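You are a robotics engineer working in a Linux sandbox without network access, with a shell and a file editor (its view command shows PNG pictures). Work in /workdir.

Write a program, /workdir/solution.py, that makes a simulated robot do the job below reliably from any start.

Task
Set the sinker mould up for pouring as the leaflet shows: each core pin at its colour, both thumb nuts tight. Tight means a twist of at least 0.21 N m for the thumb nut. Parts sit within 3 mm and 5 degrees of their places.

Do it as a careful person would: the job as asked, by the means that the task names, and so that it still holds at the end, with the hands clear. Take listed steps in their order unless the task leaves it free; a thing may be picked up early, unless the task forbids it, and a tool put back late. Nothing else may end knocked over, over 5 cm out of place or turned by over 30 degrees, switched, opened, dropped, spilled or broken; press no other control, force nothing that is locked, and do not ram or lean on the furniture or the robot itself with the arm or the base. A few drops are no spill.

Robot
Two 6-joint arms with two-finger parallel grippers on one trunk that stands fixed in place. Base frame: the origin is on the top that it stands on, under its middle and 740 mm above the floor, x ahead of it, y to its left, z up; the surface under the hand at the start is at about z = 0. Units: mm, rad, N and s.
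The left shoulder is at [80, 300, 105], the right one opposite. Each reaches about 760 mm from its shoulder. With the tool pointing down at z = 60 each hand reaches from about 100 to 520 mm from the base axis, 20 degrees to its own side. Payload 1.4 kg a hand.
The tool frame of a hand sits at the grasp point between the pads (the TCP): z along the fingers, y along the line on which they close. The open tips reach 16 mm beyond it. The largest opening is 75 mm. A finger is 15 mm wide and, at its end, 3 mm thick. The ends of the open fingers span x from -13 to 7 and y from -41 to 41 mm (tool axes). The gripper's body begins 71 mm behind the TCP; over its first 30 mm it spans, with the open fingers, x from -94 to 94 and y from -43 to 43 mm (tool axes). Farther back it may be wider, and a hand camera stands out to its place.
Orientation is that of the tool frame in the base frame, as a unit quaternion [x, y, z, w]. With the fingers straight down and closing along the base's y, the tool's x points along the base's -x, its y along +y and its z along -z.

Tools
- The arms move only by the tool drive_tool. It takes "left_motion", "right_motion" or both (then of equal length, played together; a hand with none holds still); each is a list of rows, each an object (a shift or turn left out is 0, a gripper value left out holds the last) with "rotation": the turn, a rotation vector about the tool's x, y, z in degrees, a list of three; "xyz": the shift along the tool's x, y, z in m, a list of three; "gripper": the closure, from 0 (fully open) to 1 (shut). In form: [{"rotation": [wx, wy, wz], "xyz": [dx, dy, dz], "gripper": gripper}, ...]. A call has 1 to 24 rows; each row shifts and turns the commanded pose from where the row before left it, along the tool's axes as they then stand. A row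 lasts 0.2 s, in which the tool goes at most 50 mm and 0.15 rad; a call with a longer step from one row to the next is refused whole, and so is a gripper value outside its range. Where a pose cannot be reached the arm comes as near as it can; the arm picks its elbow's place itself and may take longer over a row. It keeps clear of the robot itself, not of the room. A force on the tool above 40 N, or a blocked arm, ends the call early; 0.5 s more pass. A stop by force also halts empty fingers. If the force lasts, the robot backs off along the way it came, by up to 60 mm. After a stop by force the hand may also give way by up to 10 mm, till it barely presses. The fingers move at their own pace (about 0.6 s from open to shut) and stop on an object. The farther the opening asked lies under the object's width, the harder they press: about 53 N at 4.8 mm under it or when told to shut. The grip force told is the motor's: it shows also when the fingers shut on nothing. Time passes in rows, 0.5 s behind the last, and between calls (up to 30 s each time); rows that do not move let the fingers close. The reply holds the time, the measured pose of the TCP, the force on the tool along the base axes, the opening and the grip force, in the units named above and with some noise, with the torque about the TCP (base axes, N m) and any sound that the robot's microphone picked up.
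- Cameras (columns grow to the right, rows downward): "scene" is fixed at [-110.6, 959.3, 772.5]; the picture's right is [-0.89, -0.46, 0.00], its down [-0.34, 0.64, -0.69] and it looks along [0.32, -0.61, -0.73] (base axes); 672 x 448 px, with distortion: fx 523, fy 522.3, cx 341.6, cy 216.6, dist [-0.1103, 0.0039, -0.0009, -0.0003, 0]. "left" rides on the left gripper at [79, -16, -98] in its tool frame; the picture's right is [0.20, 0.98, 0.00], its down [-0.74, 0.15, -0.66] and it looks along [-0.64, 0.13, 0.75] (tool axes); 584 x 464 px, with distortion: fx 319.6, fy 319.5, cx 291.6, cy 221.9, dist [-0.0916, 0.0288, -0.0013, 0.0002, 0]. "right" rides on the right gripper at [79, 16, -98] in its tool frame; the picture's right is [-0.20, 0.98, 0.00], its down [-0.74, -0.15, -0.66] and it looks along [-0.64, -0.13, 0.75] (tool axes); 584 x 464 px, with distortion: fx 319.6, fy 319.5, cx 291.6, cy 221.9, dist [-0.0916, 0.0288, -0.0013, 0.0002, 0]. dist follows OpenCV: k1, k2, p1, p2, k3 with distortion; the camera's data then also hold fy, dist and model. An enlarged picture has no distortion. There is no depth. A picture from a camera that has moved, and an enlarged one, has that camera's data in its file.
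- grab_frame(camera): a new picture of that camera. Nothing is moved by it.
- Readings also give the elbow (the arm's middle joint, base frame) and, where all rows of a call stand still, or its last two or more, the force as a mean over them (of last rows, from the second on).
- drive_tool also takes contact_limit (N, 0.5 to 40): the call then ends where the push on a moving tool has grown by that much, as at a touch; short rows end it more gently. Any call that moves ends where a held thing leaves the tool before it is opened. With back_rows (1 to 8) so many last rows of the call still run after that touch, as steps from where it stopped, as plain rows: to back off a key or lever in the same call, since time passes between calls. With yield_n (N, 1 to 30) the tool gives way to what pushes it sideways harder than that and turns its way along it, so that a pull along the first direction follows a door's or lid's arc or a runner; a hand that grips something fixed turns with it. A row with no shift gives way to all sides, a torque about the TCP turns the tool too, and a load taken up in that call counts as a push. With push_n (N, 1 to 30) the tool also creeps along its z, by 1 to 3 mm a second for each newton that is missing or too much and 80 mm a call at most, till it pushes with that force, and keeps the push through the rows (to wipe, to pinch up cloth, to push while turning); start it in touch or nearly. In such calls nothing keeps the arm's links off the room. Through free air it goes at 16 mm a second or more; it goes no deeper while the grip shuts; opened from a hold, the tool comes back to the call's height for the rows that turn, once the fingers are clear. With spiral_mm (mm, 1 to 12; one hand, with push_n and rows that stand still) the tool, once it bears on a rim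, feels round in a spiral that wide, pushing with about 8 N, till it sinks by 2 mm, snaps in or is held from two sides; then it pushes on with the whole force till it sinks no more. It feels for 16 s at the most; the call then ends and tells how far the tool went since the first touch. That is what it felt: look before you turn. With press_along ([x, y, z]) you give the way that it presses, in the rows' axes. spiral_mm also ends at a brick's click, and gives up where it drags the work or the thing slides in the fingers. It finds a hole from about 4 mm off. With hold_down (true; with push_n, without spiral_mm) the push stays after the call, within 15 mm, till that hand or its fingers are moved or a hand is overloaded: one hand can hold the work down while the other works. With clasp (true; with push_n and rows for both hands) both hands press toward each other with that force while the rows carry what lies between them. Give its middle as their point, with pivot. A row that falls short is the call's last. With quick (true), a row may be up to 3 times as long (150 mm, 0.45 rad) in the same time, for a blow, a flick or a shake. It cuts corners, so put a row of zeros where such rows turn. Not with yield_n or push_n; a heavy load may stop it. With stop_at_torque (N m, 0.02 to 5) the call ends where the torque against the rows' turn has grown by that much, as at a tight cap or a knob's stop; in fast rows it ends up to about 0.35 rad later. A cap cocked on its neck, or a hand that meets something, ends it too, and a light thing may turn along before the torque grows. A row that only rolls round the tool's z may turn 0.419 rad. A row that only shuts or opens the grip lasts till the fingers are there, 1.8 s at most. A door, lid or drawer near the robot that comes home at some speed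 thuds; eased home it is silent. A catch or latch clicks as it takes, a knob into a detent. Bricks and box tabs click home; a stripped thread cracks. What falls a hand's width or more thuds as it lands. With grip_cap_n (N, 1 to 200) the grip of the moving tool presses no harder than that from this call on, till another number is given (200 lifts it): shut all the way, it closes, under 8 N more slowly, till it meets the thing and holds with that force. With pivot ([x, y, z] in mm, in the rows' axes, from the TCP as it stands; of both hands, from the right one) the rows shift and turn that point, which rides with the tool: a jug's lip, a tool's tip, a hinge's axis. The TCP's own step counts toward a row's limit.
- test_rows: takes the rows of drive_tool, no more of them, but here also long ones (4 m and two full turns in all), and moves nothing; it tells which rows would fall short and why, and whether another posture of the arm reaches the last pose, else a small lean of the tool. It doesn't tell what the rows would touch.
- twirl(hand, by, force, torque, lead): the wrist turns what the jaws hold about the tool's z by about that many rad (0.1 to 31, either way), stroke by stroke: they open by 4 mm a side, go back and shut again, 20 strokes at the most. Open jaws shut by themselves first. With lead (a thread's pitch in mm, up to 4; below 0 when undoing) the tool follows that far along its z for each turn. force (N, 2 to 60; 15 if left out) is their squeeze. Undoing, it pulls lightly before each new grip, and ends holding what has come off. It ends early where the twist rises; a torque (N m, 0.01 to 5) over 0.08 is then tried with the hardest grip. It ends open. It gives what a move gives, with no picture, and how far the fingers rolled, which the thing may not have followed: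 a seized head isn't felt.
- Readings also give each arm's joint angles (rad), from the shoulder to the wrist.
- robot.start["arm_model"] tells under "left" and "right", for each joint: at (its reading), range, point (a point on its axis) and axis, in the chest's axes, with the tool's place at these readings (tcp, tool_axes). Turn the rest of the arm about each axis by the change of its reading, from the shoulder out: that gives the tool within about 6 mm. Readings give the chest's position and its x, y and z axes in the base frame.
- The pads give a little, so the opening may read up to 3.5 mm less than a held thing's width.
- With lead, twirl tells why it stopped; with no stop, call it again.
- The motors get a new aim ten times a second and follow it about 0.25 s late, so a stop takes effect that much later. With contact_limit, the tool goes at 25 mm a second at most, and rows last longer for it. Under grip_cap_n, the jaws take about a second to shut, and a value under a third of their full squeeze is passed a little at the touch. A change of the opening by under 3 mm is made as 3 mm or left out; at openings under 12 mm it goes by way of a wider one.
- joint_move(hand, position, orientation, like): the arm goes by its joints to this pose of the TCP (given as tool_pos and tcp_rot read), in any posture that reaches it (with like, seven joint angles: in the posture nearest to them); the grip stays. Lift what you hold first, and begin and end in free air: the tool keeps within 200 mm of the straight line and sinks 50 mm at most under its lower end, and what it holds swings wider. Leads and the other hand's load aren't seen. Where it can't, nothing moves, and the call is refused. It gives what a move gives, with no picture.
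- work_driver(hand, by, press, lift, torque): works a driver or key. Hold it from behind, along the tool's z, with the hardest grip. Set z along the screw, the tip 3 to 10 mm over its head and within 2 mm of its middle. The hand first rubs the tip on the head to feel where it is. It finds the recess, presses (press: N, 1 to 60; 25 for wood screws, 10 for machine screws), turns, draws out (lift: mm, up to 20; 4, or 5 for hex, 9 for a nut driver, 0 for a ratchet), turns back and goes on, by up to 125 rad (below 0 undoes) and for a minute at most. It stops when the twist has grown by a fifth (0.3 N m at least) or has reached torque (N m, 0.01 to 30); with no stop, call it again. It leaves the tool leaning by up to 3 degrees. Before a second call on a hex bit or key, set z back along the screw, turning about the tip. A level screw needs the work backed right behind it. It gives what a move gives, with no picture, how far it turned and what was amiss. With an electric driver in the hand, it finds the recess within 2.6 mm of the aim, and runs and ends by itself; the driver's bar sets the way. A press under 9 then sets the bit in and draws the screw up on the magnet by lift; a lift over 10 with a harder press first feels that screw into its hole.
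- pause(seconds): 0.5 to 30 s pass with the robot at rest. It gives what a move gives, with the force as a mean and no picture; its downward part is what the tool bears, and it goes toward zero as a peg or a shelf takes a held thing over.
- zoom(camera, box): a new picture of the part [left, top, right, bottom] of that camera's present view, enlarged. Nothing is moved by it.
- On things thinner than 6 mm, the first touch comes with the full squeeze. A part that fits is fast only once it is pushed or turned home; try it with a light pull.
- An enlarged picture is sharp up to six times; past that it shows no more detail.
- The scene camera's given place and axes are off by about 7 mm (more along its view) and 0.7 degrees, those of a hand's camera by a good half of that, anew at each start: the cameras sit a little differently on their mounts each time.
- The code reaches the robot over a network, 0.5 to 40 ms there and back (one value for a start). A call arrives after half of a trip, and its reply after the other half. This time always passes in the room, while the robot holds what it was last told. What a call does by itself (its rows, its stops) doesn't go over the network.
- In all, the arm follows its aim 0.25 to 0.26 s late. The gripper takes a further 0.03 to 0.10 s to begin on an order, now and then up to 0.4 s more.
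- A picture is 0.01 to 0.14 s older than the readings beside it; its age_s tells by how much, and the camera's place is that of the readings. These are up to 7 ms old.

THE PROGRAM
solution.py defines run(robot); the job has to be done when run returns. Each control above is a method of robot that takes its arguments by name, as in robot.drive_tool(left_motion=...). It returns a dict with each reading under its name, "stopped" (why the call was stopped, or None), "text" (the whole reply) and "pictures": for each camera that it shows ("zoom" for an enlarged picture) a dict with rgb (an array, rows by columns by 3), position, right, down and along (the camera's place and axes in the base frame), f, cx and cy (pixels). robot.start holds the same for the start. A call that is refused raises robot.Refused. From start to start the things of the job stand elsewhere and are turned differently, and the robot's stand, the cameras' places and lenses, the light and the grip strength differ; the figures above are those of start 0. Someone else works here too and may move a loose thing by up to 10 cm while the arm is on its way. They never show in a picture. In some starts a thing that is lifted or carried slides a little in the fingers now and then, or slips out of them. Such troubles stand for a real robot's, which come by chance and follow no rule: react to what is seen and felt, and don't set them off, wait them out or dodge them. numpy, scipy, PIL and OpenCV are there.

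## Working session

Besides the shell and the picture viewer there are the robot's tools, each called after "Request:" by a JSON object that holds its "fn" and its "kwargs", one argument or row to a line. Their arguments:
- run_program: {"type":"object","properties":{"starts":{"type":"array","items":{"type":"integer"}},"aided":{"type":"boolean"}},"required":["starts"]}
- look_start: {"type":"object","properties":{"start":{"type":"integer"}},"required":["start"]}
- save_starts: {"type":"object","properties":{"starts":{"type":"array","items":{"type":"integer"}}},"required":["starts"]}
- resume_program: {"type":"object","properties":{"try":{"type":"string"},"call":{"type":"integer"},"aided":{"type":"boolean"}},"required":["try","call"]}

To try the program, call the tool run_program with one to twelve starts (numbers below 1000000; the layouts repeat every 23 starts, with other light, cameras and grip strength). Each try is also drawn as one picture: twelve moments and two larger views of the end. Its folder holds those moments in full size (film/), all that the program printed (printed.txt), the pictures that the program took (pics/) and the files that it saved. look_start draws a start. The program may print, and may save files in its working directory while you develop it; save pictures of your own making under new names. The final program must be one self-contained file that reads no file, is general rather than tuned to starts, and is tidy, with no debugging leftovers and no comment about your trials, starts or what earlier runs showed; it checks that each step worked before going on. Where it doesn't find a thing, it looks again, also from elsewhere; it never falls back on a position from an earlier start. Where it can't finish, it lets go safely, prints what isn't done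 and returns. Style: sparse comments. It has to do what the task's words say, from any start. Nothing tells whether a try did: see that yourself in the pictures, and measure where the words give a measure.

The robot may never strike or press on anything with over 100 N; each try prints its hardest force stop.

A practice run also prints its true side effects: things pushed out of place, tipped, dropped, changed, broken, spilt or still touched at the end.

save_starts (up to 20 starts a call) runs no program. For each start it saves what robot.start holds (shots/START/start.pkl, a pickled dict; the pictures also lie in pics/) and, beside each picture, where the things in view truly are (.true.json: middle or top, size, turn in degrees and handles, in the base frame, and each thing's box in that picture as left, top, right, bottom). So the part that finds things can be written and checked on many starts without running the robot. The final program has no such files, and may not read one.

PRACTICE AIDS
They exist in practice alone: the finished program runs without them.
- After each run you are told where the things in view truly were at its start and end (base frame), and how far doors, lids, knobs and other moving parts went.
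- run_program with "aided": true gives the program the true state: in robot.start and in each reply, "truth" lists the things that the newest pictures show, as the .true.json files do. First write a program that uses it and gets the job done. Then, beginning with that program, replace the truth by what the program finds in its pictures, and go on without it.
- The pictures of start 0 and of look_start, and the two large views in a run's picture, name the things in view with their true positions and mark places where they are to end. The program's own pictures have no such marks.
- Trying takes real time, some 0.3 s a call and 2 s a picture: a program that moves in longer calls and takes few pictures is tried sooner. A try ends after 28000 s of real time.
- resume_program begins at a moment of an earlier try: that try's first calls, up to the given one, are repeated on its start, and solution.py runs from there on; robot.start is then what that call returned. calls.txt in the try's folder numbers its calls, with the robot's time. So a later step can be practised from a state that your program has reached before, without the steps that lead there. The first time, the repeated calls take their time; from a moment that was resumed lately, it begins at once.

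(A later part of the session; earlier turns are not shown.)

```bash
cd /workdir && cat src/80_job.py
```

```text
# ---------------------------------------------------------------- the job

# Steps along and across the camera's view, which is least sure of depth.
TAPS = sorted(1.2 * np.array(list(product(range(3, -4, -1), (-1, 0, 1), [0]))), key=lambda p: norm(p * (1, 1.8, 1)))
SHAFT = np.array([(0, 0, 22), (0, 0, 70)])
NUT = KINDS['nut'].grasp
TIGHT, FIRM = 0.45, 0.34  # N m as read, of which the joints' friction takes up to 0.1


def in_groove(T, place, within=(1.3, 2.3, 3.5)):
    """Whether a pin at T, in the mould's frame, lies in its place."""
    off = apply(T, SHAFT) - apply(place, SHAFT)
    return np.all(abs(off) < within)


def excess(T, slot):
    """How far a part at T, in the mould's frame, stands over its place."""
    return Thing(slot.name, T).span[:, 2].max() - slot.span[:, 2].max()


def seated(T, slot):
    if slot.name in COLOURS:
        return in_groove(T, slot.T)
    return excess(T, slot) < {'dowel': 1.4, 'top': 1.8, 'spacer': 3, 'nut': 2.2}[slot.name]


def nearest(arm, arc):
    return np.argmin([abs(q[5] - arm.q[5]) for q in arc])


def leaflet(colours):
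    """The places of each step's parts, in the mould's frame."""
    return {'dowels': [Thing('dowel', shift(*hole, 27)) for hole in HOLES],
            'core pins': [Thing(colour, lying((0, 1, 0), (x, -45, PARTING))) for colour, x in zip(colours, GROOVES)],
            'top half': [Thing('top', shift(0, 0, 34))],
            'spacers': [Thing('spacer', shift(*stud, 47)) for stud in STUDS],
            'thumb nuts': [Thing('nut', shift(*stud, 59.5)) for stud in STUDS]}


class Job(Carrier):
    def __init__(self, robot):
        super().__init__(robot)
        self.steps = leaflet(COLOURS)

    def survey(self):
        for arm in self.arms:
            self.rest(arm)
        self.find_mould()
        self.calibrate(min(self.arms, key=lambda arm: norm(arm.foot[:3, 3] - apply(self.mould.T, (-60, 0, 0)))))
        self.search(self.work_area(), PARTS + BOARDS, 6)
        self.world.surveyed = True
        self.steps = leaflet(self.read_marks())

    def read_marks(self):
        """The colours of the marks, in the order of the grooves."""
        spots = [apply(self.mould.T, frame(x - 6, x + 6, -71, -68, 8.4, 2)[:, :3]) for x in GROOVES]
        arm, votes = self.ready[0], np.zeros((3, 3))
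        for _ in range(6):
            view = self.hide_things(self.eyes.close(arm.name, np.vstack(spots), 40), self.world.named(*COLOURS))
            for i, points in enumerate(spots):
                if view.sees(points).mean() > 0.4:
                    votes[i] += [has_tint(view.shade(points), colour) for colour in COLOURS]
            *_, second, best = sorted((votes[range(3), order].sum(), order) for order in permutations(range(3)))
            if best[0] > second[0] and (votes[range(3), best[1]] > 0).sum() > 1:
                return [COLOURS[i] for i in best[1]]
            self.rest(self.other(arm))
            self.go_to_best(arm, lambda finder: finder.sees(np.vstack(spots)).all()
                            * unit(finder.eye - spots[1][0]) @ self.mould.T[:3, :3] @ (0, -0.4, 1))
        raise Trouble('the colour marks cannot be read')

    def mould_here(self, arm):
        """The mould's pose by this arm's readings in its present posture."""
        if arm.load:
            arm.load.T = arm.tool() @ arm.hold
        view = self.eyes.wide(arm.name)
        seen = self.see_mould(view, 0.3)
        if seen and seen.score > 0.7 and not arm.load and not self.shut:
            self.sight(view, seen)
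            return arm.camera() @ inv(view.T) @ seen.T
        return seen.T if seen else self.mould.T

    def line_up(self, arm, place, height):
        """Brings the load to that height over its place; gives the tool's pose at the place."""
        self.see_load(arm)
        for turn in range(3):
            tool = self.mould_here(arm) @ place @ inv(arm.hold)
            miss = apply(arm.tool(), toe(arm)) - apply(tool, toe(arm)) - height * UP
            if turn and norm(miss * (1, 1, 0.3)) < 0.6:
                break
            arm.settle(shift(0, 0, height) @ tool, toe(arm), 0.6)
        return tool

    def pass_catch(self, arm, tool, height):
        """Lowers the load past that height; taps round the place where it catches."""
        for i, tap in enumerate(TAPS):
            aside = shift(*rz(heading(arm.camera()[:3, 2])) @ tap)
            goal = shift(0, 0, height - 5.5) @ aside @ tool
            if i:
                arm.glide(shift(0, 0, 9) @ goal, toe(arm), 0.1)
                arm.settle(shift(0, 0, 9) @ goal, toe(arm), 0.6)
            miss = arm.glide(goal, toe(arm), 0.08)[2]
            if arm.load.name == 'dowel':
                passed = arm.press(goal, toe(arm), 9 + i / 3)[2] < miss - 0.5
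            else:
                passed = miss < 2
            if passed:
                return aside @ tool
        raise Trouble(f'the {arm.load.name} does not go in')

    def press_in(self, arm, slot, tool):
        """Presses a dowel into its hole, and sees that it has not just slid in the fingers."""
        for force in (15, 22):
            arm.press(tool, toe(arm), force)
        arm.relax()
        T = self.see_placed(arm, arm.load, slot)
        arm.hold = inv(arm.tool()) @ arm.load.T
        if excess(T, slot) > 6:
            raise Trouble('the dowel does not go in')

    def bed_pin(self, arm, place):
        for _ in range(5):
            arm.glide(self.line_up(arm, place, 4.5), toe(arm), 0.05, 0.015, press=1.5)
            self.see_load(arm)
            if in_groove(inv(self.mould_here(arm)) @ arm.load.T, place, (0.8, 1.4, 3.2)):
                return

    def insert(self, arm, slot, place):
        name, catches = slot.name, slot.kind.catches
        if name in COLOURS:
            self.bed_pin(arm, place)
            return
        tool = self.line_up(arm, place, catches[0] + 3)
        for height in catches:
            tool = self.pass_catch(arm, tool, height)
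        if name == 'nut':
            self.start_thread(arm, tool @ arm.hold)
        elif name == 'dowel':
            self.press_in(arm, slot, tool)
        elif not any(arm.press(tool, toe(arm), force)[2] < 4.5 for force in (5, 9)):
            raise Trouble(f'the {name} does not go down')

    def arc(self, arm, T, hold):
        """The longest run of postures that turn a nut at T clockwise."""
        room = self.room(arm, [t for t in self.world.named('nut', 'spacer') if norm(t.at - T[:3, 3]) < 40], 1)
        runs = [[]]
        for spin in np.arange(0, -11, -0.12):
            q = arm.joints(T @ pose(rz(spin)) @ inv(hold))
            if q is not None and abs(q[5]) < 1.9 and room.at(q, 48) > 10:
                runs[-1].append(q)
            else:
                runs.append([])
        arc = max(runs, key=len)
        if len(arc) < 4:
            raise Trouble('there is no room to turn the nut')
        return arc

    def turn_to(self, arm, arc, index, pace):
        here = nearest(arm, arc)
        arm.follow([arc[i] for i in np.linspace(here, index, abs(here - index) + 1).round().astype(int)], pace)

    def start_thread(self, arm, T):
        arc = self.arc(arm, shift(0, 0, 7) @ T, arm.hold)
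        arm.grip(0, grip_cap_n=12)
        arm.follow(arc[nearest(arm, arc):], 0.6, press=3)

    def set_in(self, arm, slot):
        """Inserts the load and lets it go. What has caught or fallen there is left for a look."""
        try:
            goal = self.hover(arm, self.mould.T @ slot.T, slot.kind.catches[0] + 12)
            with self.attempt(goal @ inv(arm.hold)):
                self.insert(arm, slot, inv(self.mould.T) @ goal)
        except Trouble:
            arm.regain()
            off = between(self.mould.T @ slot.T, arm.tool() @ arm.hold)
            depth = slot.kind.catches[0] - off[2]
            caught = depth > {'dowel': 10, 'nut': 4}.get(slot.name, np.inf)
            if norm(off[:2]) > 10 or depth < -8 or holding(arm) and not caught:
                raise
        self.let_go(arm, 9)

    def see_placed(self, arm, thing, slot):
        """Looks at a part that should be at its place; gives its pose in the mould's frame."""
        mould = self.mould_here(arm)
        if slot.name in COLOURS:
            expected, doubt, turns = mould @ slot.T, spread(3, 0.6, 0.02, 0.05), (-0.06, -0.03, 0, 0.03, 0.06)
        else:
            expected, doubt, turns = mould @ shift(0, 0, 2) @ slot.T, spread(0.4, 5, 0.005, 0.005), (0,)
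        view = self.view_of(arm.name, Thing(slot.name, expected), 14)
        seen = locate(view, slot.name, expected, doubt, 7, turns, dowel_head if slot.name == 'dowel' else None)
        T = inv(mould) @ seen.T
        least = 0.62 if slot.name == 'dowel' and not arm.load else 0.45
        if seen.score < least or norm((T[:3, 3] - slot.at)[:2]) > 2.5 or excess(T, slot) < -2.5:
            raise Trouble(f'the {slot.name} is not at its place')
        thing.T = seen.T
        return T

    def look_over(self, arm, slots):
        """Goes to another posture from which the hand sees these places well."""
        points = apply(self.mould.T, np.vstack([slot.span for slot in slots]))
        self.go_to_best(arm, lambda finder: finder.sees(points).all() * finder.scale(points).min()
                        * finder.sees(apply(self.mould.T, MOULD_SPAN)).mean())

    def push_home(self, arm, thing, force):
        """Presses on a dowel's head with the shut fingertips."""
        end = (1, 0, TIP)
        head = shift(*apply(thing.T, (0, 0, 14)))
        _, tool = best_tool(self.room(arm, [thing], 1), 'dowel', head, Grasp(0, end, play=0))
        if tool is None:
            raise Trouble('there is no way to press on the dowel')
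        self.go(arm, above(arm, tool, 30), 0, 1)
        arm.settle(shift(0, 0, 4) @ tool, end, 0.7)
        arm.glide(shift(0, 0, -2) @ tool, end, 0.05, 0.01)
        arm.press(shift(0, 0, -2) @ tool, end, force)
        self.rise(arm, 35)
        arm.grip(thing.kind.grasp.opening)

    def stroke(self, arm, arc):
        """Turns a nut along the arc with a grip that can slip; tells whether it ran freely."""
        self.turn_to(arm, arc, 0, 0.9)
        arm.grip(0, grip_cap_n=16)
        ran = False
        with suppress(Trouble):
            arm.follow(arc, 0.7, press=1.5, stop_at_torque=0.12)
            arm.relax()
            ran = True
        arm.grip(NUT.opening)
        if arm.drift > 300:
            arm.regain()
        return ran

    def wring(self, arm, arc):
        """Twists a nut with the full grip; gives the twist that it has borne."""
        index = max(0, len(arc) // 2 - 3)
        self.turn_to(arm, arc, index, 0.9)
        arm.settle(arm.tool(arc[index]), NUT.pinch, 1.)
        arm.grip(0, grip_cap_n=10)
        arm.grip(0, grip_cap_n=200)
        arm.relax()
        start, twists, room = arm.tool(), [0.] * 4, min(0.7, abs(arc[-1][5] - arc[index][5]) - 0.1)
        while np.mean(twists[-4:]) < TIGHT and len(twists) < 60 and between(start, arm.tool())[5] > -room:
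            arm.wring(apply(start, NUT.pinch), np.clip(TIGHT + 0.07 - arm.twist, -0.1, 0.25))
            twists.append(arm.twist)
        arm.relax()
        arm.grip(NUT.opening)
        return np.mean(twists[-4:])

    def tighten(self, arm, thing, slot):
        """Runs a nut down its stud stroke by stroke, and twists it tight."""
        arc = self.arc(arm, shift(*thing.at[:2], slot.at[2]), NUT.hold)
        self.go(arm, above(arm, arm.tool(arc[nearest(arm, arc)]), 35), NUT.opening, 1)
        heights = [excess(self.see_placed(arm, thing, slot), slot)]
        arc = self.arc(arm, shift(*thing.at[:2], slot.at[2]), NUT.hold)
        arm.glide(arm.tool(arc[nearest(arm, arc)]), NUT.pinch)
        low, twists = heights[0] < 1.2, [0.]
        for _ in range(200 // len(arc) * 4):
            if low:
                twists.append(self.wring(arm, arc))
                if twists[-1] >= TIGHT or min(twists[-2:]) >= FIRM:
                    self.rise(arm, 45)
                    return
            ran = self.stroke(arm, arc)
            heights.append(excess(self.see_placed(arm, thing, slot), slot))
            low = heights[-1] < 2.2 and (not ran or heights[-2] - heights[-1] < 0.25)
        raise Trouble('the nut does not come tight')

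    def finish(self, arm, thing, slot):
        """Sees that a part sits in its place; sends a dowel or a nut home."""
        there = False
        for force in (28, 34, 38, 44, 44):
            try:
                T, there = self.see_placed(arm, thing, slot), True
                if slot.name == 'nut':
                    self.tighten(arm, thing, slot)
                elif slot.name == 'dowel' and not seated(T, slot):
                    self.push_home(arm, thing, force)
                else:
                    return seated(T, slot)
                if seated(self.see_placed(arm, thing, slot), slot):
                    return True
            except Trouble:
                self.free_hands()
            self.look_over(arm, [slot])
        if there:
            raise Impasse(f'a {slot.name} does not go home')
        self.lose(thing)
        raise Trouble(f'the {slot.name} is not at its place')

    def check_pins(self):
        """Sees that no core pin has been pushed out of its groove."""
        def stays(slot):
            with suppress(Trouble):
                return in_groove(self.see_placed(arm, copy(slot), slot), slot.T, (1.5, 2.6, 4))

        arm, slots = self.ready[0], self.steps['core pins']
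        self.rest(self.other(arm))
        for _ in range(3):
            self.look_over(arm, slots)
            slots = [slot for slot in slots if not stays(slot)]
            if not slots:
                return
        for slot in slots:
            for thing in (slot, *self.world.named(slot.name)):
                thing.placed = False
        raise Trouble('a core pin has left its groove')

    def confirm(self, arm, thing, slot):
        if not self.finish(arm, thing, slot):
            if slot.name == 'top':
                self.put_aside(self.fetch([slot])[0])
            raise Trouble(f'the {slot.name} does not sit right')
        thing.T, thing.placed, slot.placed = self.mould.T @ slot.T, True, True

    def install(self, slots):
        """Puts a part in one of these places."""
        if slots[0].name == 'top':
            self.check_pins()
        arm, slot = self.fetch(slots)
        thing = arm.load
        self.set_in(arm, slot)
        self.confirm(arm, thing, slot)

    def undone(self):
        return [step for step, slots in self.steps.items() if not all(slot.placed for slot in slots)]

    def assemble(self):
        mishaps = []
        while undone := self.undone():
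            try:
                self.install([slot for slot in self.steps[undone[0]] if not slot.placed])
            except Trouble as trouble:
                mishaps.append((undone[0], str(trouble)))
                if mishaps.count(mishaps[-1]) > 5 or len(mishaps) > 30:
                    raise
                self.free_hands()
                if any(arm.load for arm in self.arms):
                    raise

    def work(self):
        try:
            self.survey()
            self.assemble()
            print('The mould is set up.')
        except (Trouble, Impasse) as reason:
            print(f'Not done: {", ".join(self.undone())} ({reason}).')
            self.free_hands()
        for arm in self.arms:
            self.rest(arm)


def run(robot):
    Job(robot).work()
```

```bash
cd /workdir && cat src/70_work.py src/60_plan.py
```

```text
# ---------------------------------------------------------------- handling parts

def toe(arm):
    """The point of the load that meets the mould, in the tool frame."""
    return apply(arm.hold, (0, 0, 30 if arm.load.name in COLOURS else -arm.load.kind.rest))


def holding(arm):
    return arm.load is not None and -4 < arm.width - arm.grasp.width < 2


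def pinched(thing, hold, grasp):
    """A part's pose in the tool frame once the pads have centred and squared it."""
    R, middle = hold[:3, :3], apply(hold, (0, 0, grasp.along))
    if thing.name == 'top':
        R = rot(np.cross(R[:, 1], (0, np.sign(R[1, 1]), 0))) @ R
    else:
        R = rot(np.cross(R[:, 2], unit(R[:, 2] * (1, 0, 1)))) @ R
    return pose(R, middle * (1, 0, 1)) @ shift(0, 0, -grasp.along)


class Carrier(Scout):
    """Finds, picks up, carries and puts down parts."""

    @contextmanager
    def attempt(self, tool):
        """A pose of the tool at which there is trouble is shunned from then on."""
        try:
            yield
        except Trouble:
            self.world.shunned.append(tool)
            raise

    def work_area(self):
        return np.exp(-norm((SPOTS - apply(self.mould.T, (-50, -20, 0))) / (330, 380, 1)) ** 4)

    def lose(self, thing):
        """Forgets where a part was, and looks for it round there."""
        self.world.things.remove(thing)
        self.spilt |= thing.span[:, 2].max() > 30 and norm(thing.at - self.mould.at) < 200
        self.search(np.exp(-(norm(SPOTS - thing.at * (1, 1, 0)) / 140) ** 4), [thing.name], 3)

    def look_for(self, name):
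        self.search(self.work_area(), [name], 7)
        if not self.world.loose(name):
            for arm in self.arms:
                with suppress(Trouble):
                    self.calibrate(arm)
            self.search(self.work_area() ** 0.25, [name], 9)
        if not self.world.loose(name):
            raise Trouble(f'no {name} is to be seen')

    def choose(self, slots):
        """The easiest part to take to one of these places: the part, the place and the plan."""
        pairs = [(thing, slot) for slot in slots for thing in self.world.likely(slot.name)]
        pairs = [pair for pair in pairs if pair[0].sure] or pairs
        for slack in SLACKS:
            planners = [Planner(self, thing, self.mould.T @ slot.T, slack) for thing, slot in pairs]
            plans = [planner.direct(planner.thing.T) for planner in planners]
            for i, planner in enumerate(planners):
                least = min(plan.cost for plan in plans)
                if least > 9 and (plan := planner.by_stop(least)).room:
                    plans[i] = plan
            plan, pair = min(zip(plans, pairs), key=lambda option: option[0].cost)
            if plan.room:
                return *pair, plan
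        self.lose(pairs[0][0])
        raise Trouble(f'there is no way to take the {pairs[0][0].name}')

    def approach(self, slots):
        """Brings an open hand over a part for one of these places, and sees that it is there."""
        for _ in range(8):
            for name in {slot.name for slot in slots}:
                if not any(thing.sure for thing in self.world.loose(name)):
                    self.look_for(name)
            thing, slot, plan = self.choose(slots)
            arm = plan.room.arm
            if arm not in self.ready:
                self.calibrate(arm)
                continue
            self.rest(self.other(arm))
            with self.attempt(plan.pick):
                self.go(arm, above(arm, plan.pick, 45), plan.grasp.opening, plan.room.slack)
                if self.still_there(thing, plan, 20):
                    arm.settle(arm.tool(above(arm, plan.pick, 17)), plan.grasp.pinch, 1.2)
                    if not self.eyes.finder(arm.name).steep(thing.at, 0.5) or self.still_there(thing, plan, 6):
                        return thing, slot, plan
        raise Trouble(f'the {slots[0].name} is not where it was seen')

    def still_there(self, thing, plan, reach):
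        """Looks at the part under the hand and fits the plan to it; tells whether that still holds."""
        arm = plan.room.arm
        seen = self.examine(arm.name, thing, reach)
        if not (seen.plain or thing.sure and seen.score > 0.36 and norm(seen.at - thing.at) < 4):
            self.world.shunned.append(plan.pick)
            self.rise(arm, 30)
            self.lose(thing)
            return False
        planned, hold = plan.pick, plan.grasp.hold
        allowed = crowding(plan.room, planned, plan.grasp) + 2
        if reach > 10 and any(norm(board.at - thing.at) < 170 for board in self.world.named(*BOARDS)):
            self.refit_boards(self.eyes.wide(arm.name))
            plan.room = self.room(arm, [thing], plan.room.slack)
        thing.T = min(alike(thing.name, seen.T), key=lambda T: rows_between(planned, T @ inv(hold)))
        thing.score, plan.pick = max(thing.score, seen.score), thing.T @ inv(hold)
        off = between(planned, plan.pick)
        return (norm(off[:3]) < reach and norm(off[3:]) < 0.3 and strain(arm, plan.pick) < np.inf
                and crowding(plan.room, plan.pick, plan.grasp) < allowed)

    def rise(self, arm, lift):
        tool = arm.tool(np.clip(arm.q, JOINT_LOW + 0.036, JOINT_HIGH - 0.036))
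        arm.follow([above(arm, tool, z) for z in np.linspace(0, lift, 6)[1:]], 0.22)

    def pick(self, thing, plan):
        arm = plan.room.arm
        with self.attempt(plan.pick):
            if arm.glide(plan.pick, plan.grasp.pinch, 0.1)[2] > 3:
                raise Trouble(f'the fingers do not get down to the {thing.name}')
            arm.grip(0, grip_cap_n=7)
            arm.grip(0, grip_cap_n=200)
            arm.load, arm.grasp, arm.origin = thing, plan.grasp, thing.T
            arm.hold = pinched(thing, inv(arm.tool()) @ thing.T, plan.grasp)
            self.see_load(arm, lifted=False)
        self.rise(arm, 45)

    def see_load(self, arm, lifted=True):
        """Measures how the part sits in the fingers; once lifted, it may have slid."""
        thing, tool = arm.load, arm.tool()
        if not holding(arm):
            raise Trouble(f'the {thing.name} is not in the fingers')
        thing.T = tool @ arm.hold
        view = self.view_of(arm.name, thing, 10)
        ways = freedoms(tool @ shift(*arm.grasp.pinch), thing.at)

        def look(play, reach):
            # The pads square a pin better than its shaft can be told from a groove.
            play = np.multiply(play, (1, 0.2, 1, 0.02, 1, 0.02) if thing.name in COLOURS else 1)
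            return locate(view, thing.name, thing.T, (ways * play) @ (ways * play).T, reach, shape=thing.kind.shape)
        seen = look((3, 1, 0.5, 0.008, 0.01, 0.012), 4)
        if lifted:
            slid = look((1.5, 0.3, 4, 0.008, 0.1, 0.012), 8)
            handicap = -0.03 if thing.name in ROUND else 0.08
            if norm(seen.at - thing.at) > 0.7 or slid.score > seen.score + handicap:
                seen = slid
        if seen.score > 0.35:
            thing.T, arm.hold = seen.T, inv(tool) @ seen.T
        return seen

    def hover(self, arm, goal, lift):
        """Carries the load to over its goal; gives the goal turned as the hand holds it."""
        thing = arm.load
        for slack in np.repeat(SLACKS, 2):
            _, tool = best_tool(self.room(arm, slack=slack), thing.name, shift(0, 0, 2) @ goal,
                                replace(arm.grasp, play=8), hold=arm.hold)
            if tool is not None:
                with suppress(Trouble), self.attempt(tool):
                    self.go(arm, above(arm, tool, lift + 15), slack=slack)
                    arm.follow([above(arm, tool, lift - 2)], 0.25)
                    return shift(0, 0, -2) @ tool @ arm.hold
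                if arm.drift == np.inf or not holding(arm):
                    break
        raise Trouble(f'there is no way to set the {thing.name} down')

    def let_go(self, arm, play):
        thing, arm.load = arm.load, None
        thing.T = arm.tool() @ arm.hold
        arm.relax()
        arm.grip(max(13, arm.grasp.width + play))
        self.rise(arm, 45)

    def lay_down(self, arm, place):
        thing = arm.load
        place = self.hover(arm, place, 15)
        self.see_load(arm)
        tool = place @ inv(arm.hold)
        with self.attempt(tool):
            arm.settle(shift(0, 0, 5) @ tool, arm.hold[:3, 3], 1.5)
            arm.glide(tool, arm.hold[:3, 3], 0.05, 0.015, 1.5)
        self.let_go(arm, 15)
        thing.T = place

    def fetch(self, slots):
        """Picks up a part in a grasp that can take it to one of these places."""
        for _ in range(5):
            thing, slot, plan = self.approach(slots)
            self.pick(thing, plan)
            if plan.grasp.aside:
                self.put_aside(plan.room.arm)
            elif plan.stop is None:
                return plan.room.arm, slot
            else:
                self.lay_down(plan.room.arm, plan.stop)
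        raise Trouble(f'the {thing.name} cannot be brought round')

    def put_aside(self, arm):
        """Puts the load down where it is easy to take again. A dowel held aslant is stood on its end."""
        def options():
            for place in free_places(room, thing, thing.upright or standing, tcp):
                again = best_tool(room, thing.name, place, thing.kind.grasp, 6)[0]
                tips = product((0.1, 0.16), SPINS[::2]) if standing else [(0, 0)]
                for tip, spin in tips if again < 6 else ():
                    T = shift(0, 0, 3 * tip) @ place @ pose(rz(spin) @ ry(tip))
                    cost, tool = best_tool(room, thing.name, T, replace(arm.grasp, play=18), 16, arm.hold)
                    if tool is not None:
                        yield cost + again + 25 * tip + norm(T[:3, 3] - tcp) / 100, T

        self.rise(arm, max(10, 90 - arm.tool()[2, 3]))
        thing, tcp = arm.load, arm.tool()[:3, 3]
        standing = thing.name == 'dowel' and arm.grasp.aside
        room = self.room(arm, slack=1)
        _, place = min(islice(options(), 100), key=lambda option: option[0], default=(0, arm.origin))
        if place is arm.origin:
            self.world.shunned.append(place @ inv(arm.hold))
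        self.lay_down(arm, place)

    def lower(self, arm):
        """Sets the load down on whatever is under it."""
        thing = arm.load
        thing.T = arm.tool() @ arm.hold
        drop = thing.span[:, 2].min() - max(self.world.levels(thing.at, thing))
        arm.follow(arm.line_to(shift(0, 0, -drop) @ arm.tool()), 0.1)
        self.let_go(arm, 15)

    def free_hands(self):
        """After a mishap: puts down what is held, and lifts the hands off the work."""
        for put_down, arm in product([self.put_aside] * 3 + [self.lower] * 2, self.arms):
            with suppress(Trouble):
                if arm.drift == np.inf:
                    arm.regain()
                if holding(arm):
                    put_down(arm)
                elif arm.load or arm.tool()[2, 3] < 100:
                    thing, arm.load = arm.load, None
                    arm.grip(min(OPEN, arm.width + 8))
                    self.rise(arm, max(10, 110 - arm.tool()[2, 3]))
                    if thing:
                        thing.T = arm.tool() @ arm.hold
                        self.lose(thing)


# ---------------------------------------------------------------- choosing a grasp

SPINS = np.arange(24) * np.pi / 12


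@dataclass
class Plan:
    cost: float = np.inf
    room: Room = None
    grasp: Grasp = None
    pick: np.ndarray = None  # the tool's pose at the thing
    stop: np.ndarray = None  # where the thing is put down on its way, if it has to be


def end_grasp(tilt):
    """A slanted grasp on a lying dowel's end, by the low corner of the fingertips."""
    down = ry(tilt - np.sign(tilt) * np.pi / 2)[:, 2]
    corner = (-4 if tilt > 0 else 7, 0, TIP)
    return replace(KINDS['dowel'].grasp, pinch=tuple(corner - 3.8 * down), tilt=tilt, aside=True,
                   toll=3 * (tilt < -0.8))


def grasps(name, cramped):
    """The ways in which a kind of part can be held."""
    plain = KINDS[name].grasp
    ways = [replace(plain, tilt=plain.tilt + tilt) for tilt in np.radians([0, -10, 10, -20, 20, -30, 30])]
    if name == 'top':
        ways += [replace(way, turn=np.pi) for way in ways]
    elif name == 'dowel':
        ways += [replace(plain, tilt=tilt, along=0, pinch=(0, 0, TIP - 3)) for tilt in np.radians([70, 90, 110])]
        ways += [replace(plain, tilt=tilt) for tilt in np.radians([-40, 40, 48]) if cramped]
        ways += map(end_grasp, np.radians([55, 58, -45, -50]))
    elif name in COLOURS:
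        ways += [replace(way, tilt=-way.tilt) for way in ways]
        if cramped:
            ways += ([replace(way, along=along, toll=1) for way in ways for along in (-10, 10)]
                     + [replace(way, along=along, width=3, pinch=(0, 0, TIP - 3), aside=True)
                        for way in ways for along in (30, 50, 68)])
    return ways + [replace(way, play=max(8, 13 - way.width), toll=way.toll + 2) for way in ways if cramped]


def alike(name, T):
    """The poses in which a thing looks as it does in T."""
    if name == 'top':
        return [T]
    ends = [T, T @ pose(rx(np.pi))] if name == 'dowel' and abs(T[2, 2]) < 0.5 else [T]
    return [end @ pose(rz(spin)) for end in ends for spin in SPINS]


def above(arm, T, lift):
    """Joint angles for the pose T lifted: leaning where the wrist must, and backing off the arm's foot."""
    out = (T[:3, 3] - arm.base[:3, 3]) * (1, 1, 0)
    way = T[:3, 2] / T[2, 2] if norm(out) < 115 and out @ T[:3, 2] < 0 else UP
    for share in (1, 0.5, 0):
        q = arm.joints(shift(*lift * share * way) @ T)
        if q is not None:
            return raised(arm, q, T[2, 3] + lift)
    raise Trouble('out of reach')


def strain(arm, tool):
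    lean = angle(tool[:3, 2], -UP)
    q = arm.joints(tool) if lean < 1.1 and abs(tool[2, 1]) < 0.55 else None
    if q is None:
        return np.inf
    tight = np.maximum(0, 0.2 - np.minimum(q - JOINT_LOW, JOINT_HIGH - q)) @ (9, 9, 9, 3, 9, 9)
    wrist = apply(inv(arm.foot) @ tool, np.negative(HAND))
    return (5 * lean ** 2 + 2 * lean + tight + 4 * max(0, 1.1 - q[2]) + max(0, 150 - norm(wrist[:2])) / 40
            + 0.1 * abs(q[5]) + 0.1 * abs(q[5] - arm.q[5]))


def crowding(room, tool, grasp):
    cost, wide = 0., grasp.opening
    for lift, width, least, liked in ((0, wide, 0.2, 2), (0, grasp.width, -0.5, 1), (1, wide + 7, -9, 3),
                                      (10, wide, 2, 12), (45, wide, 4, 20)):
        gap = room.at(above(room.arm, tool, lift), width)
        if gap < least:
            return np.inf
        cost += 2 * min(1, max(0, 1 - gap / liked))
    return cost


def best_tool(room, name, T, grasp, limit=np.inf, hold=None):
    """The cost and the pose of the best way to have the tool at a thing in T."""
    def repeats(tool):
        return sum(norm(between(tool, bad) * np.repeat([1, 60], 3)) < 25 for bad in room.world.shunned)

    tools = alike(name, T) @ inv(grasp.hold if hold is None else hold)
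    rated = [(strain(room.arm, tool), tool) for tool in tools if tool[2, 2] < -0.4]
    best = None
    for cost, tool in sorted(rated, key=lambda r: r[0]):
        if cost >= limit:
            break
        cost += crowding(room, tool, grasp) + 3 * repeats(tool)
        if cost < limit:
            limit, best = cost, tool
    return (np.inf, None) if best is None else (limit, best)


class Planner:
    """Chooses arm and grasp for taking a thing to its goal, by way of the table where it must."""

    def __init__(self, scout, thing, goal, slack):
        self.thing = thing
        self.halfway = (thing.at + goal[:3, 3]) / 2
        self.ways = []
        for arm in scout.arms:
            room = scout.room(arm, [thing], slack)
            self.ways += [(room, grasp, grasp.toll + 2 * (arm not in scout.ready), self.at_goal(room, goal, grasp))
                          for grasp in grasps(thing.name, slack > 0)]
        self.ways.sort(key=lambda way: way[2] + way[3])

    def at_goal(self, room, goal, grasp):
        name, hold = self.thing.name, grasp.hold
        if grasp.aside:
            return 12.
        if name == 'nut' and grasp.tilt:
            return np.inf
        entry = shift(0, 0, self.thing.kind.catches[0] + 8) @ goal
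        return (best_tool(room, name, goal, replace(grasp, play=8))[0]
                + min(strain(room.arm, T @ inv(hold)) for T in alike(name, entry)) / 2)

    def take(self, room, T, grasp, limit=np.inf):
        if grasp.aside and abs(T[2, 2]) > 0.8:
            return np.inf, None
        return best_tool(room, self.thing.name, T, grasp, limit)

    def direct(self, T, limit=np.inf):
        best = Plan(limit)
        for room, grasp, toll, onward in self.ways:
            if toll + onward < best.cost:
                cost, tool = self.take(room, T, grasp, best.cost - toll - onward)
                if tool is not None:
                    best = Plan(cost + toll + onward, room, grasp, tool)
        return best

    def by_stop(self, limit):
        best, picks = Plan(limit), []
        for room, grasp, toll, _ in self.ways:
            cost, tool = self.take(room, self.thing.T, grasp, limit - toll - 6)
            if tool is not None and not grasp.aside:
                picks.append(Plan(cost + toll + 6, room, grasp, tool))
        picks = sorted(picks, key=lambda plan: plan.cost)[:6]
        tried = 0
        for stop in free_places(picks[0].room, self.thing, self.thing.upright, self.halfway) if picks else ():
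            onward = self.direct(stop, best.cost - picks[0].cost)
            for plan in picks if onward.room else ():
                cost = plan.cost + onward.cost + norm(stop[:3, 3] - self.halfway) / 150
                cost += self.take(plan.room, stop, plan.grasp, best.cost - cost)[0]
                if cost < best.cost:
                    best = replace(plan, cost=cost, stop=stop)
            tried += best.cost < np.inf
            if tried > 150:
                break
        return best


def free_places(room, thing, upright, near):
    """Poses on bare table where a thing can be put down, the nearest first."""
    world, kind = room.world, thing.kind
    roomy = ((ndimage.distance_transform_edt(world.bare & (world.height == 0), CELL) > 25)
             & (ndimage.distance_transform_edt(world.height < 100, CELL) > 60))
    for foot in world.named('foot'):
        roomy &= norm(GRID - foot.at) > 160
    spots = GRID[::3, ::3][roomy[::3, ::3]]
    balls = balls_of(kind)
    for spot in spots[np.argsort(norm(spots - near))][:200]:
        if upright:
            places = [pose(rz(a), spot + UP * kind.rest) for a in SPINS[::2 if thing.name == 'top' else 24]]
        else:
            places = [lying(rz(a)[:, 0], spot + UP * kind.grasp.width / 2) for a in SPINS[::2]]
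        yield from (T for T in places if room.around(carry(T, balls)) > 15)
```

```bash
cd /workdir && cat src/30_arms.py src/40_world.py
```

```text
# ---------------------------------------------------------------- arms

PLAY = np.radians([0.15, 0.35, 0.35, 0.25, 0.2, 0.2])  # by how much friction lets a joint trail
STIFFNESS = np.array([80e3, 80e3, 80e3, 10e3, 10e3, 10e3])


def twists(axes, origins, point):
    return np.hstack([np.cross(axes, point - origins), axes]).T


def freedoms(T, point):
    """How a point shifts and turns as the frame that carries it is nudged."""
    R = T[:3, :3]
    return np.hstack([np.vstack([R, 0 * R]), twists(R.T, T[:3, 3], point)])


def rows_between(A, B):
    d = between(A, B)
    return max(norm(d[:3]) / 49, norm(d[3:]) / 0.147)


def densified(path, step):
    legs = [np.linspace(a, b, int(abs(b - a).max() / step) + 2)[1:] for a, b in zip(path, path[1:])]
    return np.vstack([path[0], *legs])


class Arm:
    """An arm, with the errors of its joint readings, of its foot and of its camera's mount."""

    def __init__(self, robot, name):
        self.robot, self.name, self.side = robot, name, SIDES[name]
        self.foot = shift(60, 300 * self.side, 0)
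        self.error = np.zeros(18)
        self.home = np.delete(robot.start[f'{name}_joint angles'], 2)
        self.refit()
        self.read(robot.start)
        told = inv(self.nominal(self.q)) @ camera_pose(robot.start['pictures'][name])
        self.mount = pose(told[:3, :3], (78.56, -16.3 * self.side, -97.8))
        self.aim, self.sag = self.q, np.zeros(6)
        self.drift = np.inf  # rows since the commanded pose was last set outright
        self.load = self.hold = self.grasp = self.origin = None

    def refit(self):
        """Places the foot, taking the readings of the TCP's position to be right in the home posture."""
        told, true = (links(self.side, self.home + error)[-1][:3, 3] for error in (0, self.error[:6]))
        self.base = self.foot @ nudge(self.error[6:12]) @ shift(*told - true)

    def nominal(self, q):
        return self.foot @ links(self.side, q)[-1]

    def frames(self, q):
        return self.base @ np.array(links(self.side, q + self.error[:6]))

    def tool(self, q=None):
        return self.frames(self.q if q is None else q)[-1]

    def guarded(self, q):
        shoulder, upper_arm = self.foot @ links(self.side, q)[:2]
        return np.vstack(list(map(carry, (np.eye(4), self.foot, shoulder, upper_arm), GUARDED)))

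    def camera(self, q=None):
        return self.tool(q) @ self.mount @ nudge(self.error[12:])

    def jacobian(self, q, point):
        F = self.frames(q)[:6]
        signs = np.array([-self.side, 1, 1, 1, -self.side, -self.side])[:, None]
        return twists(signs * F[range(6), :3, (2, 1, 1, 1, 0, 2)], F[:, :3, 3], point)

    def joints(self, T):
        q = solve_joints(self.side, inv(self.base) @ T)
        if q is not None:
            q = q - self.error[:6]
            if np.all(q > JOINT_LOW + 0.035) and np.all(q < JOINT_HIGH - 0.035):
                return q
        return None

    def read(self, reply):
        """Takes the readings; the tool's pose refines the coarser joint angles."""
        def get(key):
            return np.array(reply[f'{self.name}_{key}'], float)
        q = np.delete(get('joint angles'), 2)
        told = pose(Rotation.from_quat(get('tcp_rot')).as_matrix(), get('tool_pos'))
        J = self.jacobian(q, self.tool(q)[:3, 3])
        weighted = J.T * np.repeat([1e-4, 1], 3)
        self.q = q + np.linalg.solve(weighted @ J + np.eye(6), weighted @ between(self.nominal(q), told))
        self.width, self.twist = float(get('gripper_width')), get('ft_torque')[2]

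    def call(self, control, **options):
        """Runs a control that may leave the commanded pose anywhere near the measured one."""
        try:
            reply = getattr(self.robot, control)(**options)
        except self.robot.Refused as refusal:
            raise Trouble(str(refusal)) from refusal
        self.read(reply)
        self.aim, self.drift = self.q, np.inf
        if reply['stopped']:
            raise Trouble(reply['stopped'])

    def lead(self, q, press=0.):
        """How far the aim has to lie from q to bear the load and press down with that force."""
        T = self.tool(q) @ self.hold if self.load else self.tool(q)
        lift = (self.load.kind.weight if self.load else 0) - press
        return self.sag + lift * self.jacobian(q, T[:3, 3])[2] / STIFFNESS

    def jump(self, q):
        """Goes by the joints, which sets the commanded pose outright."""
        self.sag = np.zeros(6)
        aim = np.clip(q + self.lead(q), JOINT_LOW + 0.01, JOINT_HIGH - 0.01)
        T = self.nominal(aim)
        self.call('joint_move', hand=self.name, position=T[:3, 3].tolist(), like=np.insert(aim, 2, 0).tolist(),
                  orientation=Rotation.from_matrix(T[:3, :3]).as_quat().tolist())
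        self.aim, self.drift = aim, 0

    def regain(self):
        """Takes the arm up again where a stop has left it."""
        self.call('pause', seconds=1.)
        self.jump(self.q)

    def drive(self, aims, width=None, **options):
        aims = np.clip(aims, JOINT_LOW, JOINT_HIGH)
        poses = [self.nominal(self.aim)]
        for a, b in zip([self.aim, *aims], aims):
            n = int(rows_between(poses[-1], self.nominal(b)) * 1.05) + 1
            poses += [self.nominal(q) for q in np.linspace(a, b, n + 1)[1:]]
        rows = [{'xyz': (S[:3, 3] / 1000).tolist(), 'rotation': np.degrees(rotvec(S[:3, :3])).tolist()}
                for S in (inv(A) @ B for A, B in zip(poses, poses[1:]))]
        if width is not None:
            rows[0]['gripper'] = float(np.clip(1 - width / OPEN, 0, 1))
        drift = self.drift + len(rows)
        for i in range(0, len(rows), 24):
            motion = {self.name + '_motion': rows[i:i + 24]}
            with suppress(self.robot.Refused):
                if len(rows) > 3 and 'would meet' in self.robot.test_rows(**motion)['text']:
                    raise Trouble('the arm would meet the robot')
            self.call('drive_tool', **motion, **options)
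        self.aim, self.drift = aims[-1], drift

    def grip(self, width, **options):
        self.drive([self.aim] * 2, width, **options)

    def eased(self, path, pace, press=0.):
        """Aims that ease along a path of joint angles, each joint led by its friction."""
        dense = densified([self.q, *path], 0.03)
        tools = [self.nominal(q) for q in dense]
        way = np.cumsum([0] + [rows_between(A, B) + 1e-6 for A, B in zip(tools, tools[1:])])
        n = int(way[-1] / pace) + 3
        steps = np.minimum(np.minimum(np.arange(n), np.arange(n)[::-1]) + 1, 3)
        marks = np.cumsum([0, *steps]) / steps.sum() * way[-1]
        stations = np.column_stack([np.interp(marks, way, angles) for angles in dense.T])
        aims, ahead = [], np.zeros(6)
        for last, q in zip(stations, stations[1:]):
            ahead = np.clip(ahead + 2 * (q - last), -PLAY, PLAY)
            aims.append(q + ahead + self.lead(q, press))
        return aims

    def rocked(self, q, point, size, press=0.):
        """Aims that rock the hand about a point, less and less, to shake the joints' friction off."""
        J = self.jacobian(q, apply(self.tool(q), point))
        axis = size * self.frames(q)[0][:3, :3] @ (0.8, 1, 0.3)
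        swing = np.clip(np.linalg.lstsq(J, np.r_[0, 0, 0, axis], rcond=None)[0], -2 * size, 2 * size)
        return [q + self.lead(q, press) + swing * (-1) ** i * share
                for i, share in enumerate(np.r_[np.linspace(1, 0.1, 11), 0])]

    def follow(self, path, pace, width=None, press=0., **options):
        aims = self.eased(path, pace, press)
        self.drive(aims + aims[-1:] * 2, width, **options)

    def line_to(self, T):
        start = self.tool()
        d = between(start, T)
        path = [self.joints(moved(start, d * s)) for s in np.linspace(0, 1, int(norm(d[:3]) / 12) + 2)[1:]]
        if path[-1] is None:
            raise Trouble('out of reach')
        return [q for q in path if q is not None]

    def glide(self, T, point, pace=0.2, rock=0.025, press=0.):
        """Goes straight to T; gives by how much that point of the hand misses its place."""
        path = self.line_to(T)
        self.drive(self.eased(path, pace) + self.rocked(path[-1], point, rock, press))
        return apply(self.tool(), point) - apply(T, point)

    def press(self, T, point, force):
        """Presses straight down towards T with that force and eases off; gives the miss."""
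        q = self.line_to(T)[-1]
        ramp = [q + self.lead(q, share * force) for share in np.linspace(0, 1, 6)]
        self.drive(ramp + self.rocked(q, point, 0.015, force) + ramp[::-1])
        return apply(self.tool(), point) - apply(T, point)

    def wring(self, point, torque):
        """Adds a clockwise torque (N m) about the upright through that point."""
        self.drive([self.aim - 1000 * torque * self.jacobian(self.q, point)[5] / STIFFNESS] * 3)

    def relax(self):
        self.drive([self.q + self.sag] * 2)

    def settle(self, T, point, within):
        """Glides to T in free air, and learns how far the joints rest from their aim."""
        sag = self.sag
        for most in (8, 4, 4):
            miss = self.glide(T, point)
            if miss[2] > most:
                self.sag = sag
                raise Trouble('something holds the hand up')
            self.sag = np.clip(self.sag + 0.75 * (self.joints(T) - self.q), -0.03, 0.03)
            if norm(miss * (1, 1, 0.5)) < within:
                break


# ---------------------------------------------------------------- calibration

ARM_DOUBT = np.r_[np.radians([1.5, 0.8, 0.8, 2, 2, 2]), np.repeat([3, 0.009, 4, 0.006], 3)]
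DOUBT = np.r_[ARM_DOUBT, ARM_DOUBT, np.repeat([10, 0.012], 3), 1e3, 1e3, 10]
BACKLASH = 0.0015


class Rig:
    """Fits the errors of arms and cameras, and the mould's place, to all sightings of the mould."""

    def __init__(self, robot):
        self.arms = {name: Arm(robot, name) for name in SIDES}
        self.scene = camera_pose(robot.start['pictures']['scene'])
        self.errors = np.zeros(len(DOUBT))
        self.share = {'left': slice(0, 18), 'right': slice(18, 36), 'scene': slice(36, 42)}
        for name, arm in self.arms.items():
            arm.error = self.errors[self.share[name]]
        self.cov = np.diag(DOUBT ** 2)
        self.sightings, self.first = [], None

    def camera(self, name, q):
        return self.arms[name].camera(q) if name in SIDES else self.scene @ nudge(self.errors[36:42])

    @property
    def mould(self):
        x, y, turn = self.errors[42:]
        return moved(self.first, np.array([x, y, 0, 0, 0, turn]))

    def influence(self, name, q, point):
        """How the errors displace a thing seen at that point, and the noise on top of that."""
        H = np.zeros((6, len(DOUBT)))
        lens = freedoms(self.camera(name, q), point)
        noise = spread(0.15, 0.15, 0.001, 0.001)
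        if name in SIDES:
            arm = self.arms[name]
            J = arm.jacobian(q, point)
            lens = np.hstack([J, freedoms(arm.foot, point), lens])
            lens[:3, :6] -= arm.jacobian(arm.home, arm.tool(arm.home)[:3, 3])[:3]
            noise = noise + J @ J.T * BACKLASH ** 2
        H[:, self.share[name]] = lens
        if self.first is not None:
            H[:, 42:] = -freedoms(shift(*self.mould[:3, 3]), point)[:, (0, 1, 5)]
        return H, noise

    def count(self, name):
        return sum(sighting[0] == name for sighting in self.sightings)

    def doubt(self, name, q, point):
        H, noise = self.influence(name, q, point)
        return H @ self.cov @ H.T + noise

    def sight(self, view, seen):
        if self.first is None:
            self.first = pose(rz(heading(seen.T[:, 0])), seen.at * (1, 1, 0))
        self.sightings.append((view.camera, view.q, inv(view.T) @ seen.T, 2 * seen.cov))
        for turn in range(3):
            information, pull = np.diag(DOUBT ** -2), self.errors / DOUBT ** 2
            for name, q, relative, cov in self.sightings:
                T = self.camera(name, q) @ relative
                H, noise = self.influence(name, q, T[:3, 3])
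                miss, weight = between(self.mould, T), np.linalg.inv(cov + noise)
                if turn:
                    weight /= 1 + miss @ weight @ miss / 30
                information += H.T @ weight @ H
                pull += H.T @ weight @ miss
            self.cov = np.linalg.inv(information)
            self.errors -= self.cov @ pull
            for arm in self.arms.values():
                arm.refit()


# ---------------------------------------------------------------- room to move

CELL = 10.
GRID = np.dstack(np.meshgrid(np.arange(-250, 761, CELL), np.arange(-950, 951, CELL), 0., indexing='ij'))
LEVELS = (0, 10, 20, 30, 45, 60, 80, 100, 130, 160, 200, 240, 300)
UNSEEN = 500.
SLACKS = (0, 1, 12)  # how far the map is taken to overstate things, as other ways run out


class World:
    """The known things, and a map of how high anything else may stand."""

    def __init__(self):
        self.things = [Thing('stand', np.eye(4))]
        x, y = GRID[..., 0], GRID[..., 1]
        self.height = np.where((x > 0) & (x < 640) & (abs(y) < 400),
                               np.clip(2 * (x - 425), 170, 280), UNSEEN)
        self.bare = np.zeros(x.shape, bool)
        self.surveyed = False
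        self.shunned = []  # poses of the tool at which there was trouble
        self.fields = {}

    def named(self, *names):
        return [thing for thing in self.things if thing.name in names]

    def loose(self, name):
        return sorted((t for t in self.named(name) if not t.placed), key=lambda t: -t.score)

    def likely(self, name):
        things = self.loose(name)
        return [t for t in things if t.score > things[0].score - 0.15]

    def fixtures(self, but=None):
        """The solids of the large things."""
        return [(t, box) for t in self.named('mould', 'top', *BOARDS) if t is not but for box in t.kind.solids]

    def levels(self, spot, thing=None):
        """The heights of what a thing at that spot might rest on."""
        tops = [(0., -1.)] + [(t.at[2] + box[2] + box[5], beside(apply(inv(t.T), spot), box))
                              for t, box in self.fixtures(thing)]
        floor = max(z for z, outside in tops if outside < 0 and z < 11)
        return [z for z, outside in tops if outside < 10 and z >= floor]

    def carve(self, view):
        """Lowers the map to the rays that end on wood or on a known thing."""
        shade = view.shade_map()
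        free = cv2.medianBlur(has_tint(shade, 'brown').astype(np.uint8), 3)
        for thing in self.things:
            for box in thing.kind.solids:
                view.paint(free, np.minimum(apply(thing.T, hull(box)), (np.inf, np.inf, 70)), 8, 1)
        room = cv2.distanceTransform(np.pad(free[1:-1, 1:-1], 1), cv2.DIST_L2, 3)
        # The fixed camera may see in under a leaning leaflet.
        trusted = (GRID[..., 0] < 420) | (view.camera != 'scene')
        for z in LEVELS:
            points = GRID + z * UP
            clear = sample(room, view.project(points)) > 6 * view.scale(points)
            self.height[clear & trusted & view.steep(points) & (self.height > z)] = z
        uv = view.project(GRID)
        self.bare |= view.shows(uv) & view.steep(GRID) & has_tint(sample(shade, uv), 'wood')
        self.fields = {}

    def heights(self, bold):
        """The map with the leaflets leaning back; if bold, with all else sloping like them."""
        x, clear = GRID[..., 0], self.height == 0
        foot = ndimage.minimum_filter1d(np.where(clear, x, 415).max(0), 5)
        slope = np.where((x > foot) & clear.any(0), 2 * (x - foot), UNSEEN)
        if bold:
            slope = np.minimum(slope, 2 * ndimage.distance_transform_edt(~clear, CELL)) - 15
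        heights = np.where(x < 640, np.minimum(self.height, slope), self.height)
        if not self.surveyed and not self.named('peg board'):
            # The map cannot show anything as thin as the stem on that board.
            for mould in self.named('mould'):
                heights = np.maximum(heights, 165 * (norm(GRID - mould.at) > 240))
        return heights

    def gaps_to_map(self, balls, slack):
        bold = slack > 0
        if bold not in self.fields:
            above = (np.arange(UNSEEN // CELL + 4) + 0.5) * CELL > self.heights(bold)[..., None]
            self.fields[bold] = ndimage.distance_transform_edt(above, CELL)
        cells = (balls[:, :3] - GRID[0, 0] - UP * CELL / 2) / CELL
        gaps = ndimage.map_coordinates(self.fields[bold], cells.T, order=1, mode='nearest')
        return gaps - balls[:, 3] + slack


class Room:
    """Measures how far an arm and its load keep from everything else."""

    def __init__(self, world, arm, other, skip=(), slack=0.):
        self.world, self.arm, self.slack = world, arm, slack
        boxes = [(shift(*-box[:3]) @ inv(thing.T), box) for thing in world.things
                 if thing not in skip and thing is not arm.load for box in thing.kind.solids]
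        self.frames, self.boxes = (np.array(column) for column in zip(*boxes))
        frames = other.frames(other.q)
        self.balls = np.vstack([POLE, arm_balls(frames), carry(frames[-1], ROUGH_HAND)])
        self.guarded = other.guarded(other.q)

    def gaps(self, balls, which=slice(None)):
        frames, boxes = self.frames[which], self.boxes[which, None]
        local = balls[:, :3] @ frames[:, :3, :3].transpose(0, 2, 1) + frames[:, None, :3, 3]
        out = abs(local) - boxes[..., 3:6]
        flat = out[..., :2] + boxes[..., 6:]
        side = norm(np.maximum(flat, 0)) + np.minimum(flat.max(-1), 0) - boxes[..., 6]
        return (np.hypot(np.maximum(side, 0), np.maximum(out[..., 2], 0))
                + np.minimum(np.maximum(side, out[..., 2]), 0) - balls[:, 3])

    def around(self, balls):
        """The least gap between these balls and anything that stands on the table."""
        middle = balls[:, :3].mean(0)
        bound = np.array([[*middle, (norm(balls[:, :3] - middle) + balls[:, 3]).max()]])
        near = self.gaps(bound)[:, 0] < 40
        return min(self.gaps(balls, near).min(initial=40), self.world.gaps_to_map(balls, self.slack).min())

    def at(self, q, width, load=None):
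        frames = self.arm.frames(q)
        hand = hand_balls(round(width))
        hand = carry(frames[-1], hand if load is None else np.vstack([hand, load]))
        limbs = arm_balls(frames)
        rough = np.vstack([limbs, carry(frames[-1], ROUGH_HAND)])
        return min(self.around(hand), self.around(limbs[-4:]), (hand[:, 2] - hand[:, 3]).min() * 2,
                   ball_gap(rough[2:], self.balls) + 15, self.to_guard(q, width) if rough[-5:, 0].min() < 260 else 40)

    def to_guard(self, q, width):
        hand = carry(self.arm.nominal(q), guarded_hand(self.arm.side, round(width)))
        return ball_gap(hand, np.vstack([self.guarded, self.arm.guarded(q)])) - 2


def ball_gap(a, b):
    return (norm(a[:, None, :3] - b[:, :3]) - a[:, 3:] - b[:, 3]).min()


def raised(arm, q, height):
    """A like posture with the TCP at that height, leaning outward where the wrist must."""
    q = q.copy()
    for _ in range(30):
        tcp = arm.tool(q)[:3, 3]
        if tcp[2] > height - 1:
            break
        J = arm.jacobian(q, tcp)[:, 1:4] * np.repeat([0.3, 1, 40], [2, 1, 3])[:, None]
        J[:, 2] *= q[3] < JOINT_HIGH[3] - 0.06
        q[1:4] += np.linalg.solve(J.T @ J + 200 * np.eye(3), J[2] * min(height - tcp[2], 20))
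        q = np.clip(q, JOINT_LOW + 0.04, JOINT_HIGH - 0.04)
    return q


def route(room, goal, width, margin):
    """A path of joint angles to the goal, as low as keeps the margin; or None."""
    arm = room.arm
    load = carry(arm.hold, balls_of(arm.load.kind)) if arm.load else None
    ends = [(arm.tool(q)[:3, 3], min(room.at(q, width, load) - 2, margin)) for q in (arm.q, goal)]

    def shortfall(q):
        tcp = arm.tool(q)[:3, 3]
        return min(margin, *(gap + 0.1 * norm(tcp - end) for end, gap in ends)) - room.at(q, width, load)

    paths = [[raised(arm, arm.q, z), raised(arm, goal, z), goal] for z in (0, 110, 150, 200, 260, 330)]
    folded = [np.r_[q[0], FOLDED[1:]] for q in (arm.q, goal)]
    paths += [[a, *via, b, goal] for a, b, _ in (paths[0], paths[4])
              for via in ([np.mean(folded, 0)], folded[:1], folded[1:], folded)]
    best, least = None, 0.6 * margin
    for path in paths:
        worst = max(map(shortfall, densified([arm.q, *path], 0.05)))
        if worst <= 0:
            return path
        if worst < least:
            best, least = path, worst
    return best
```

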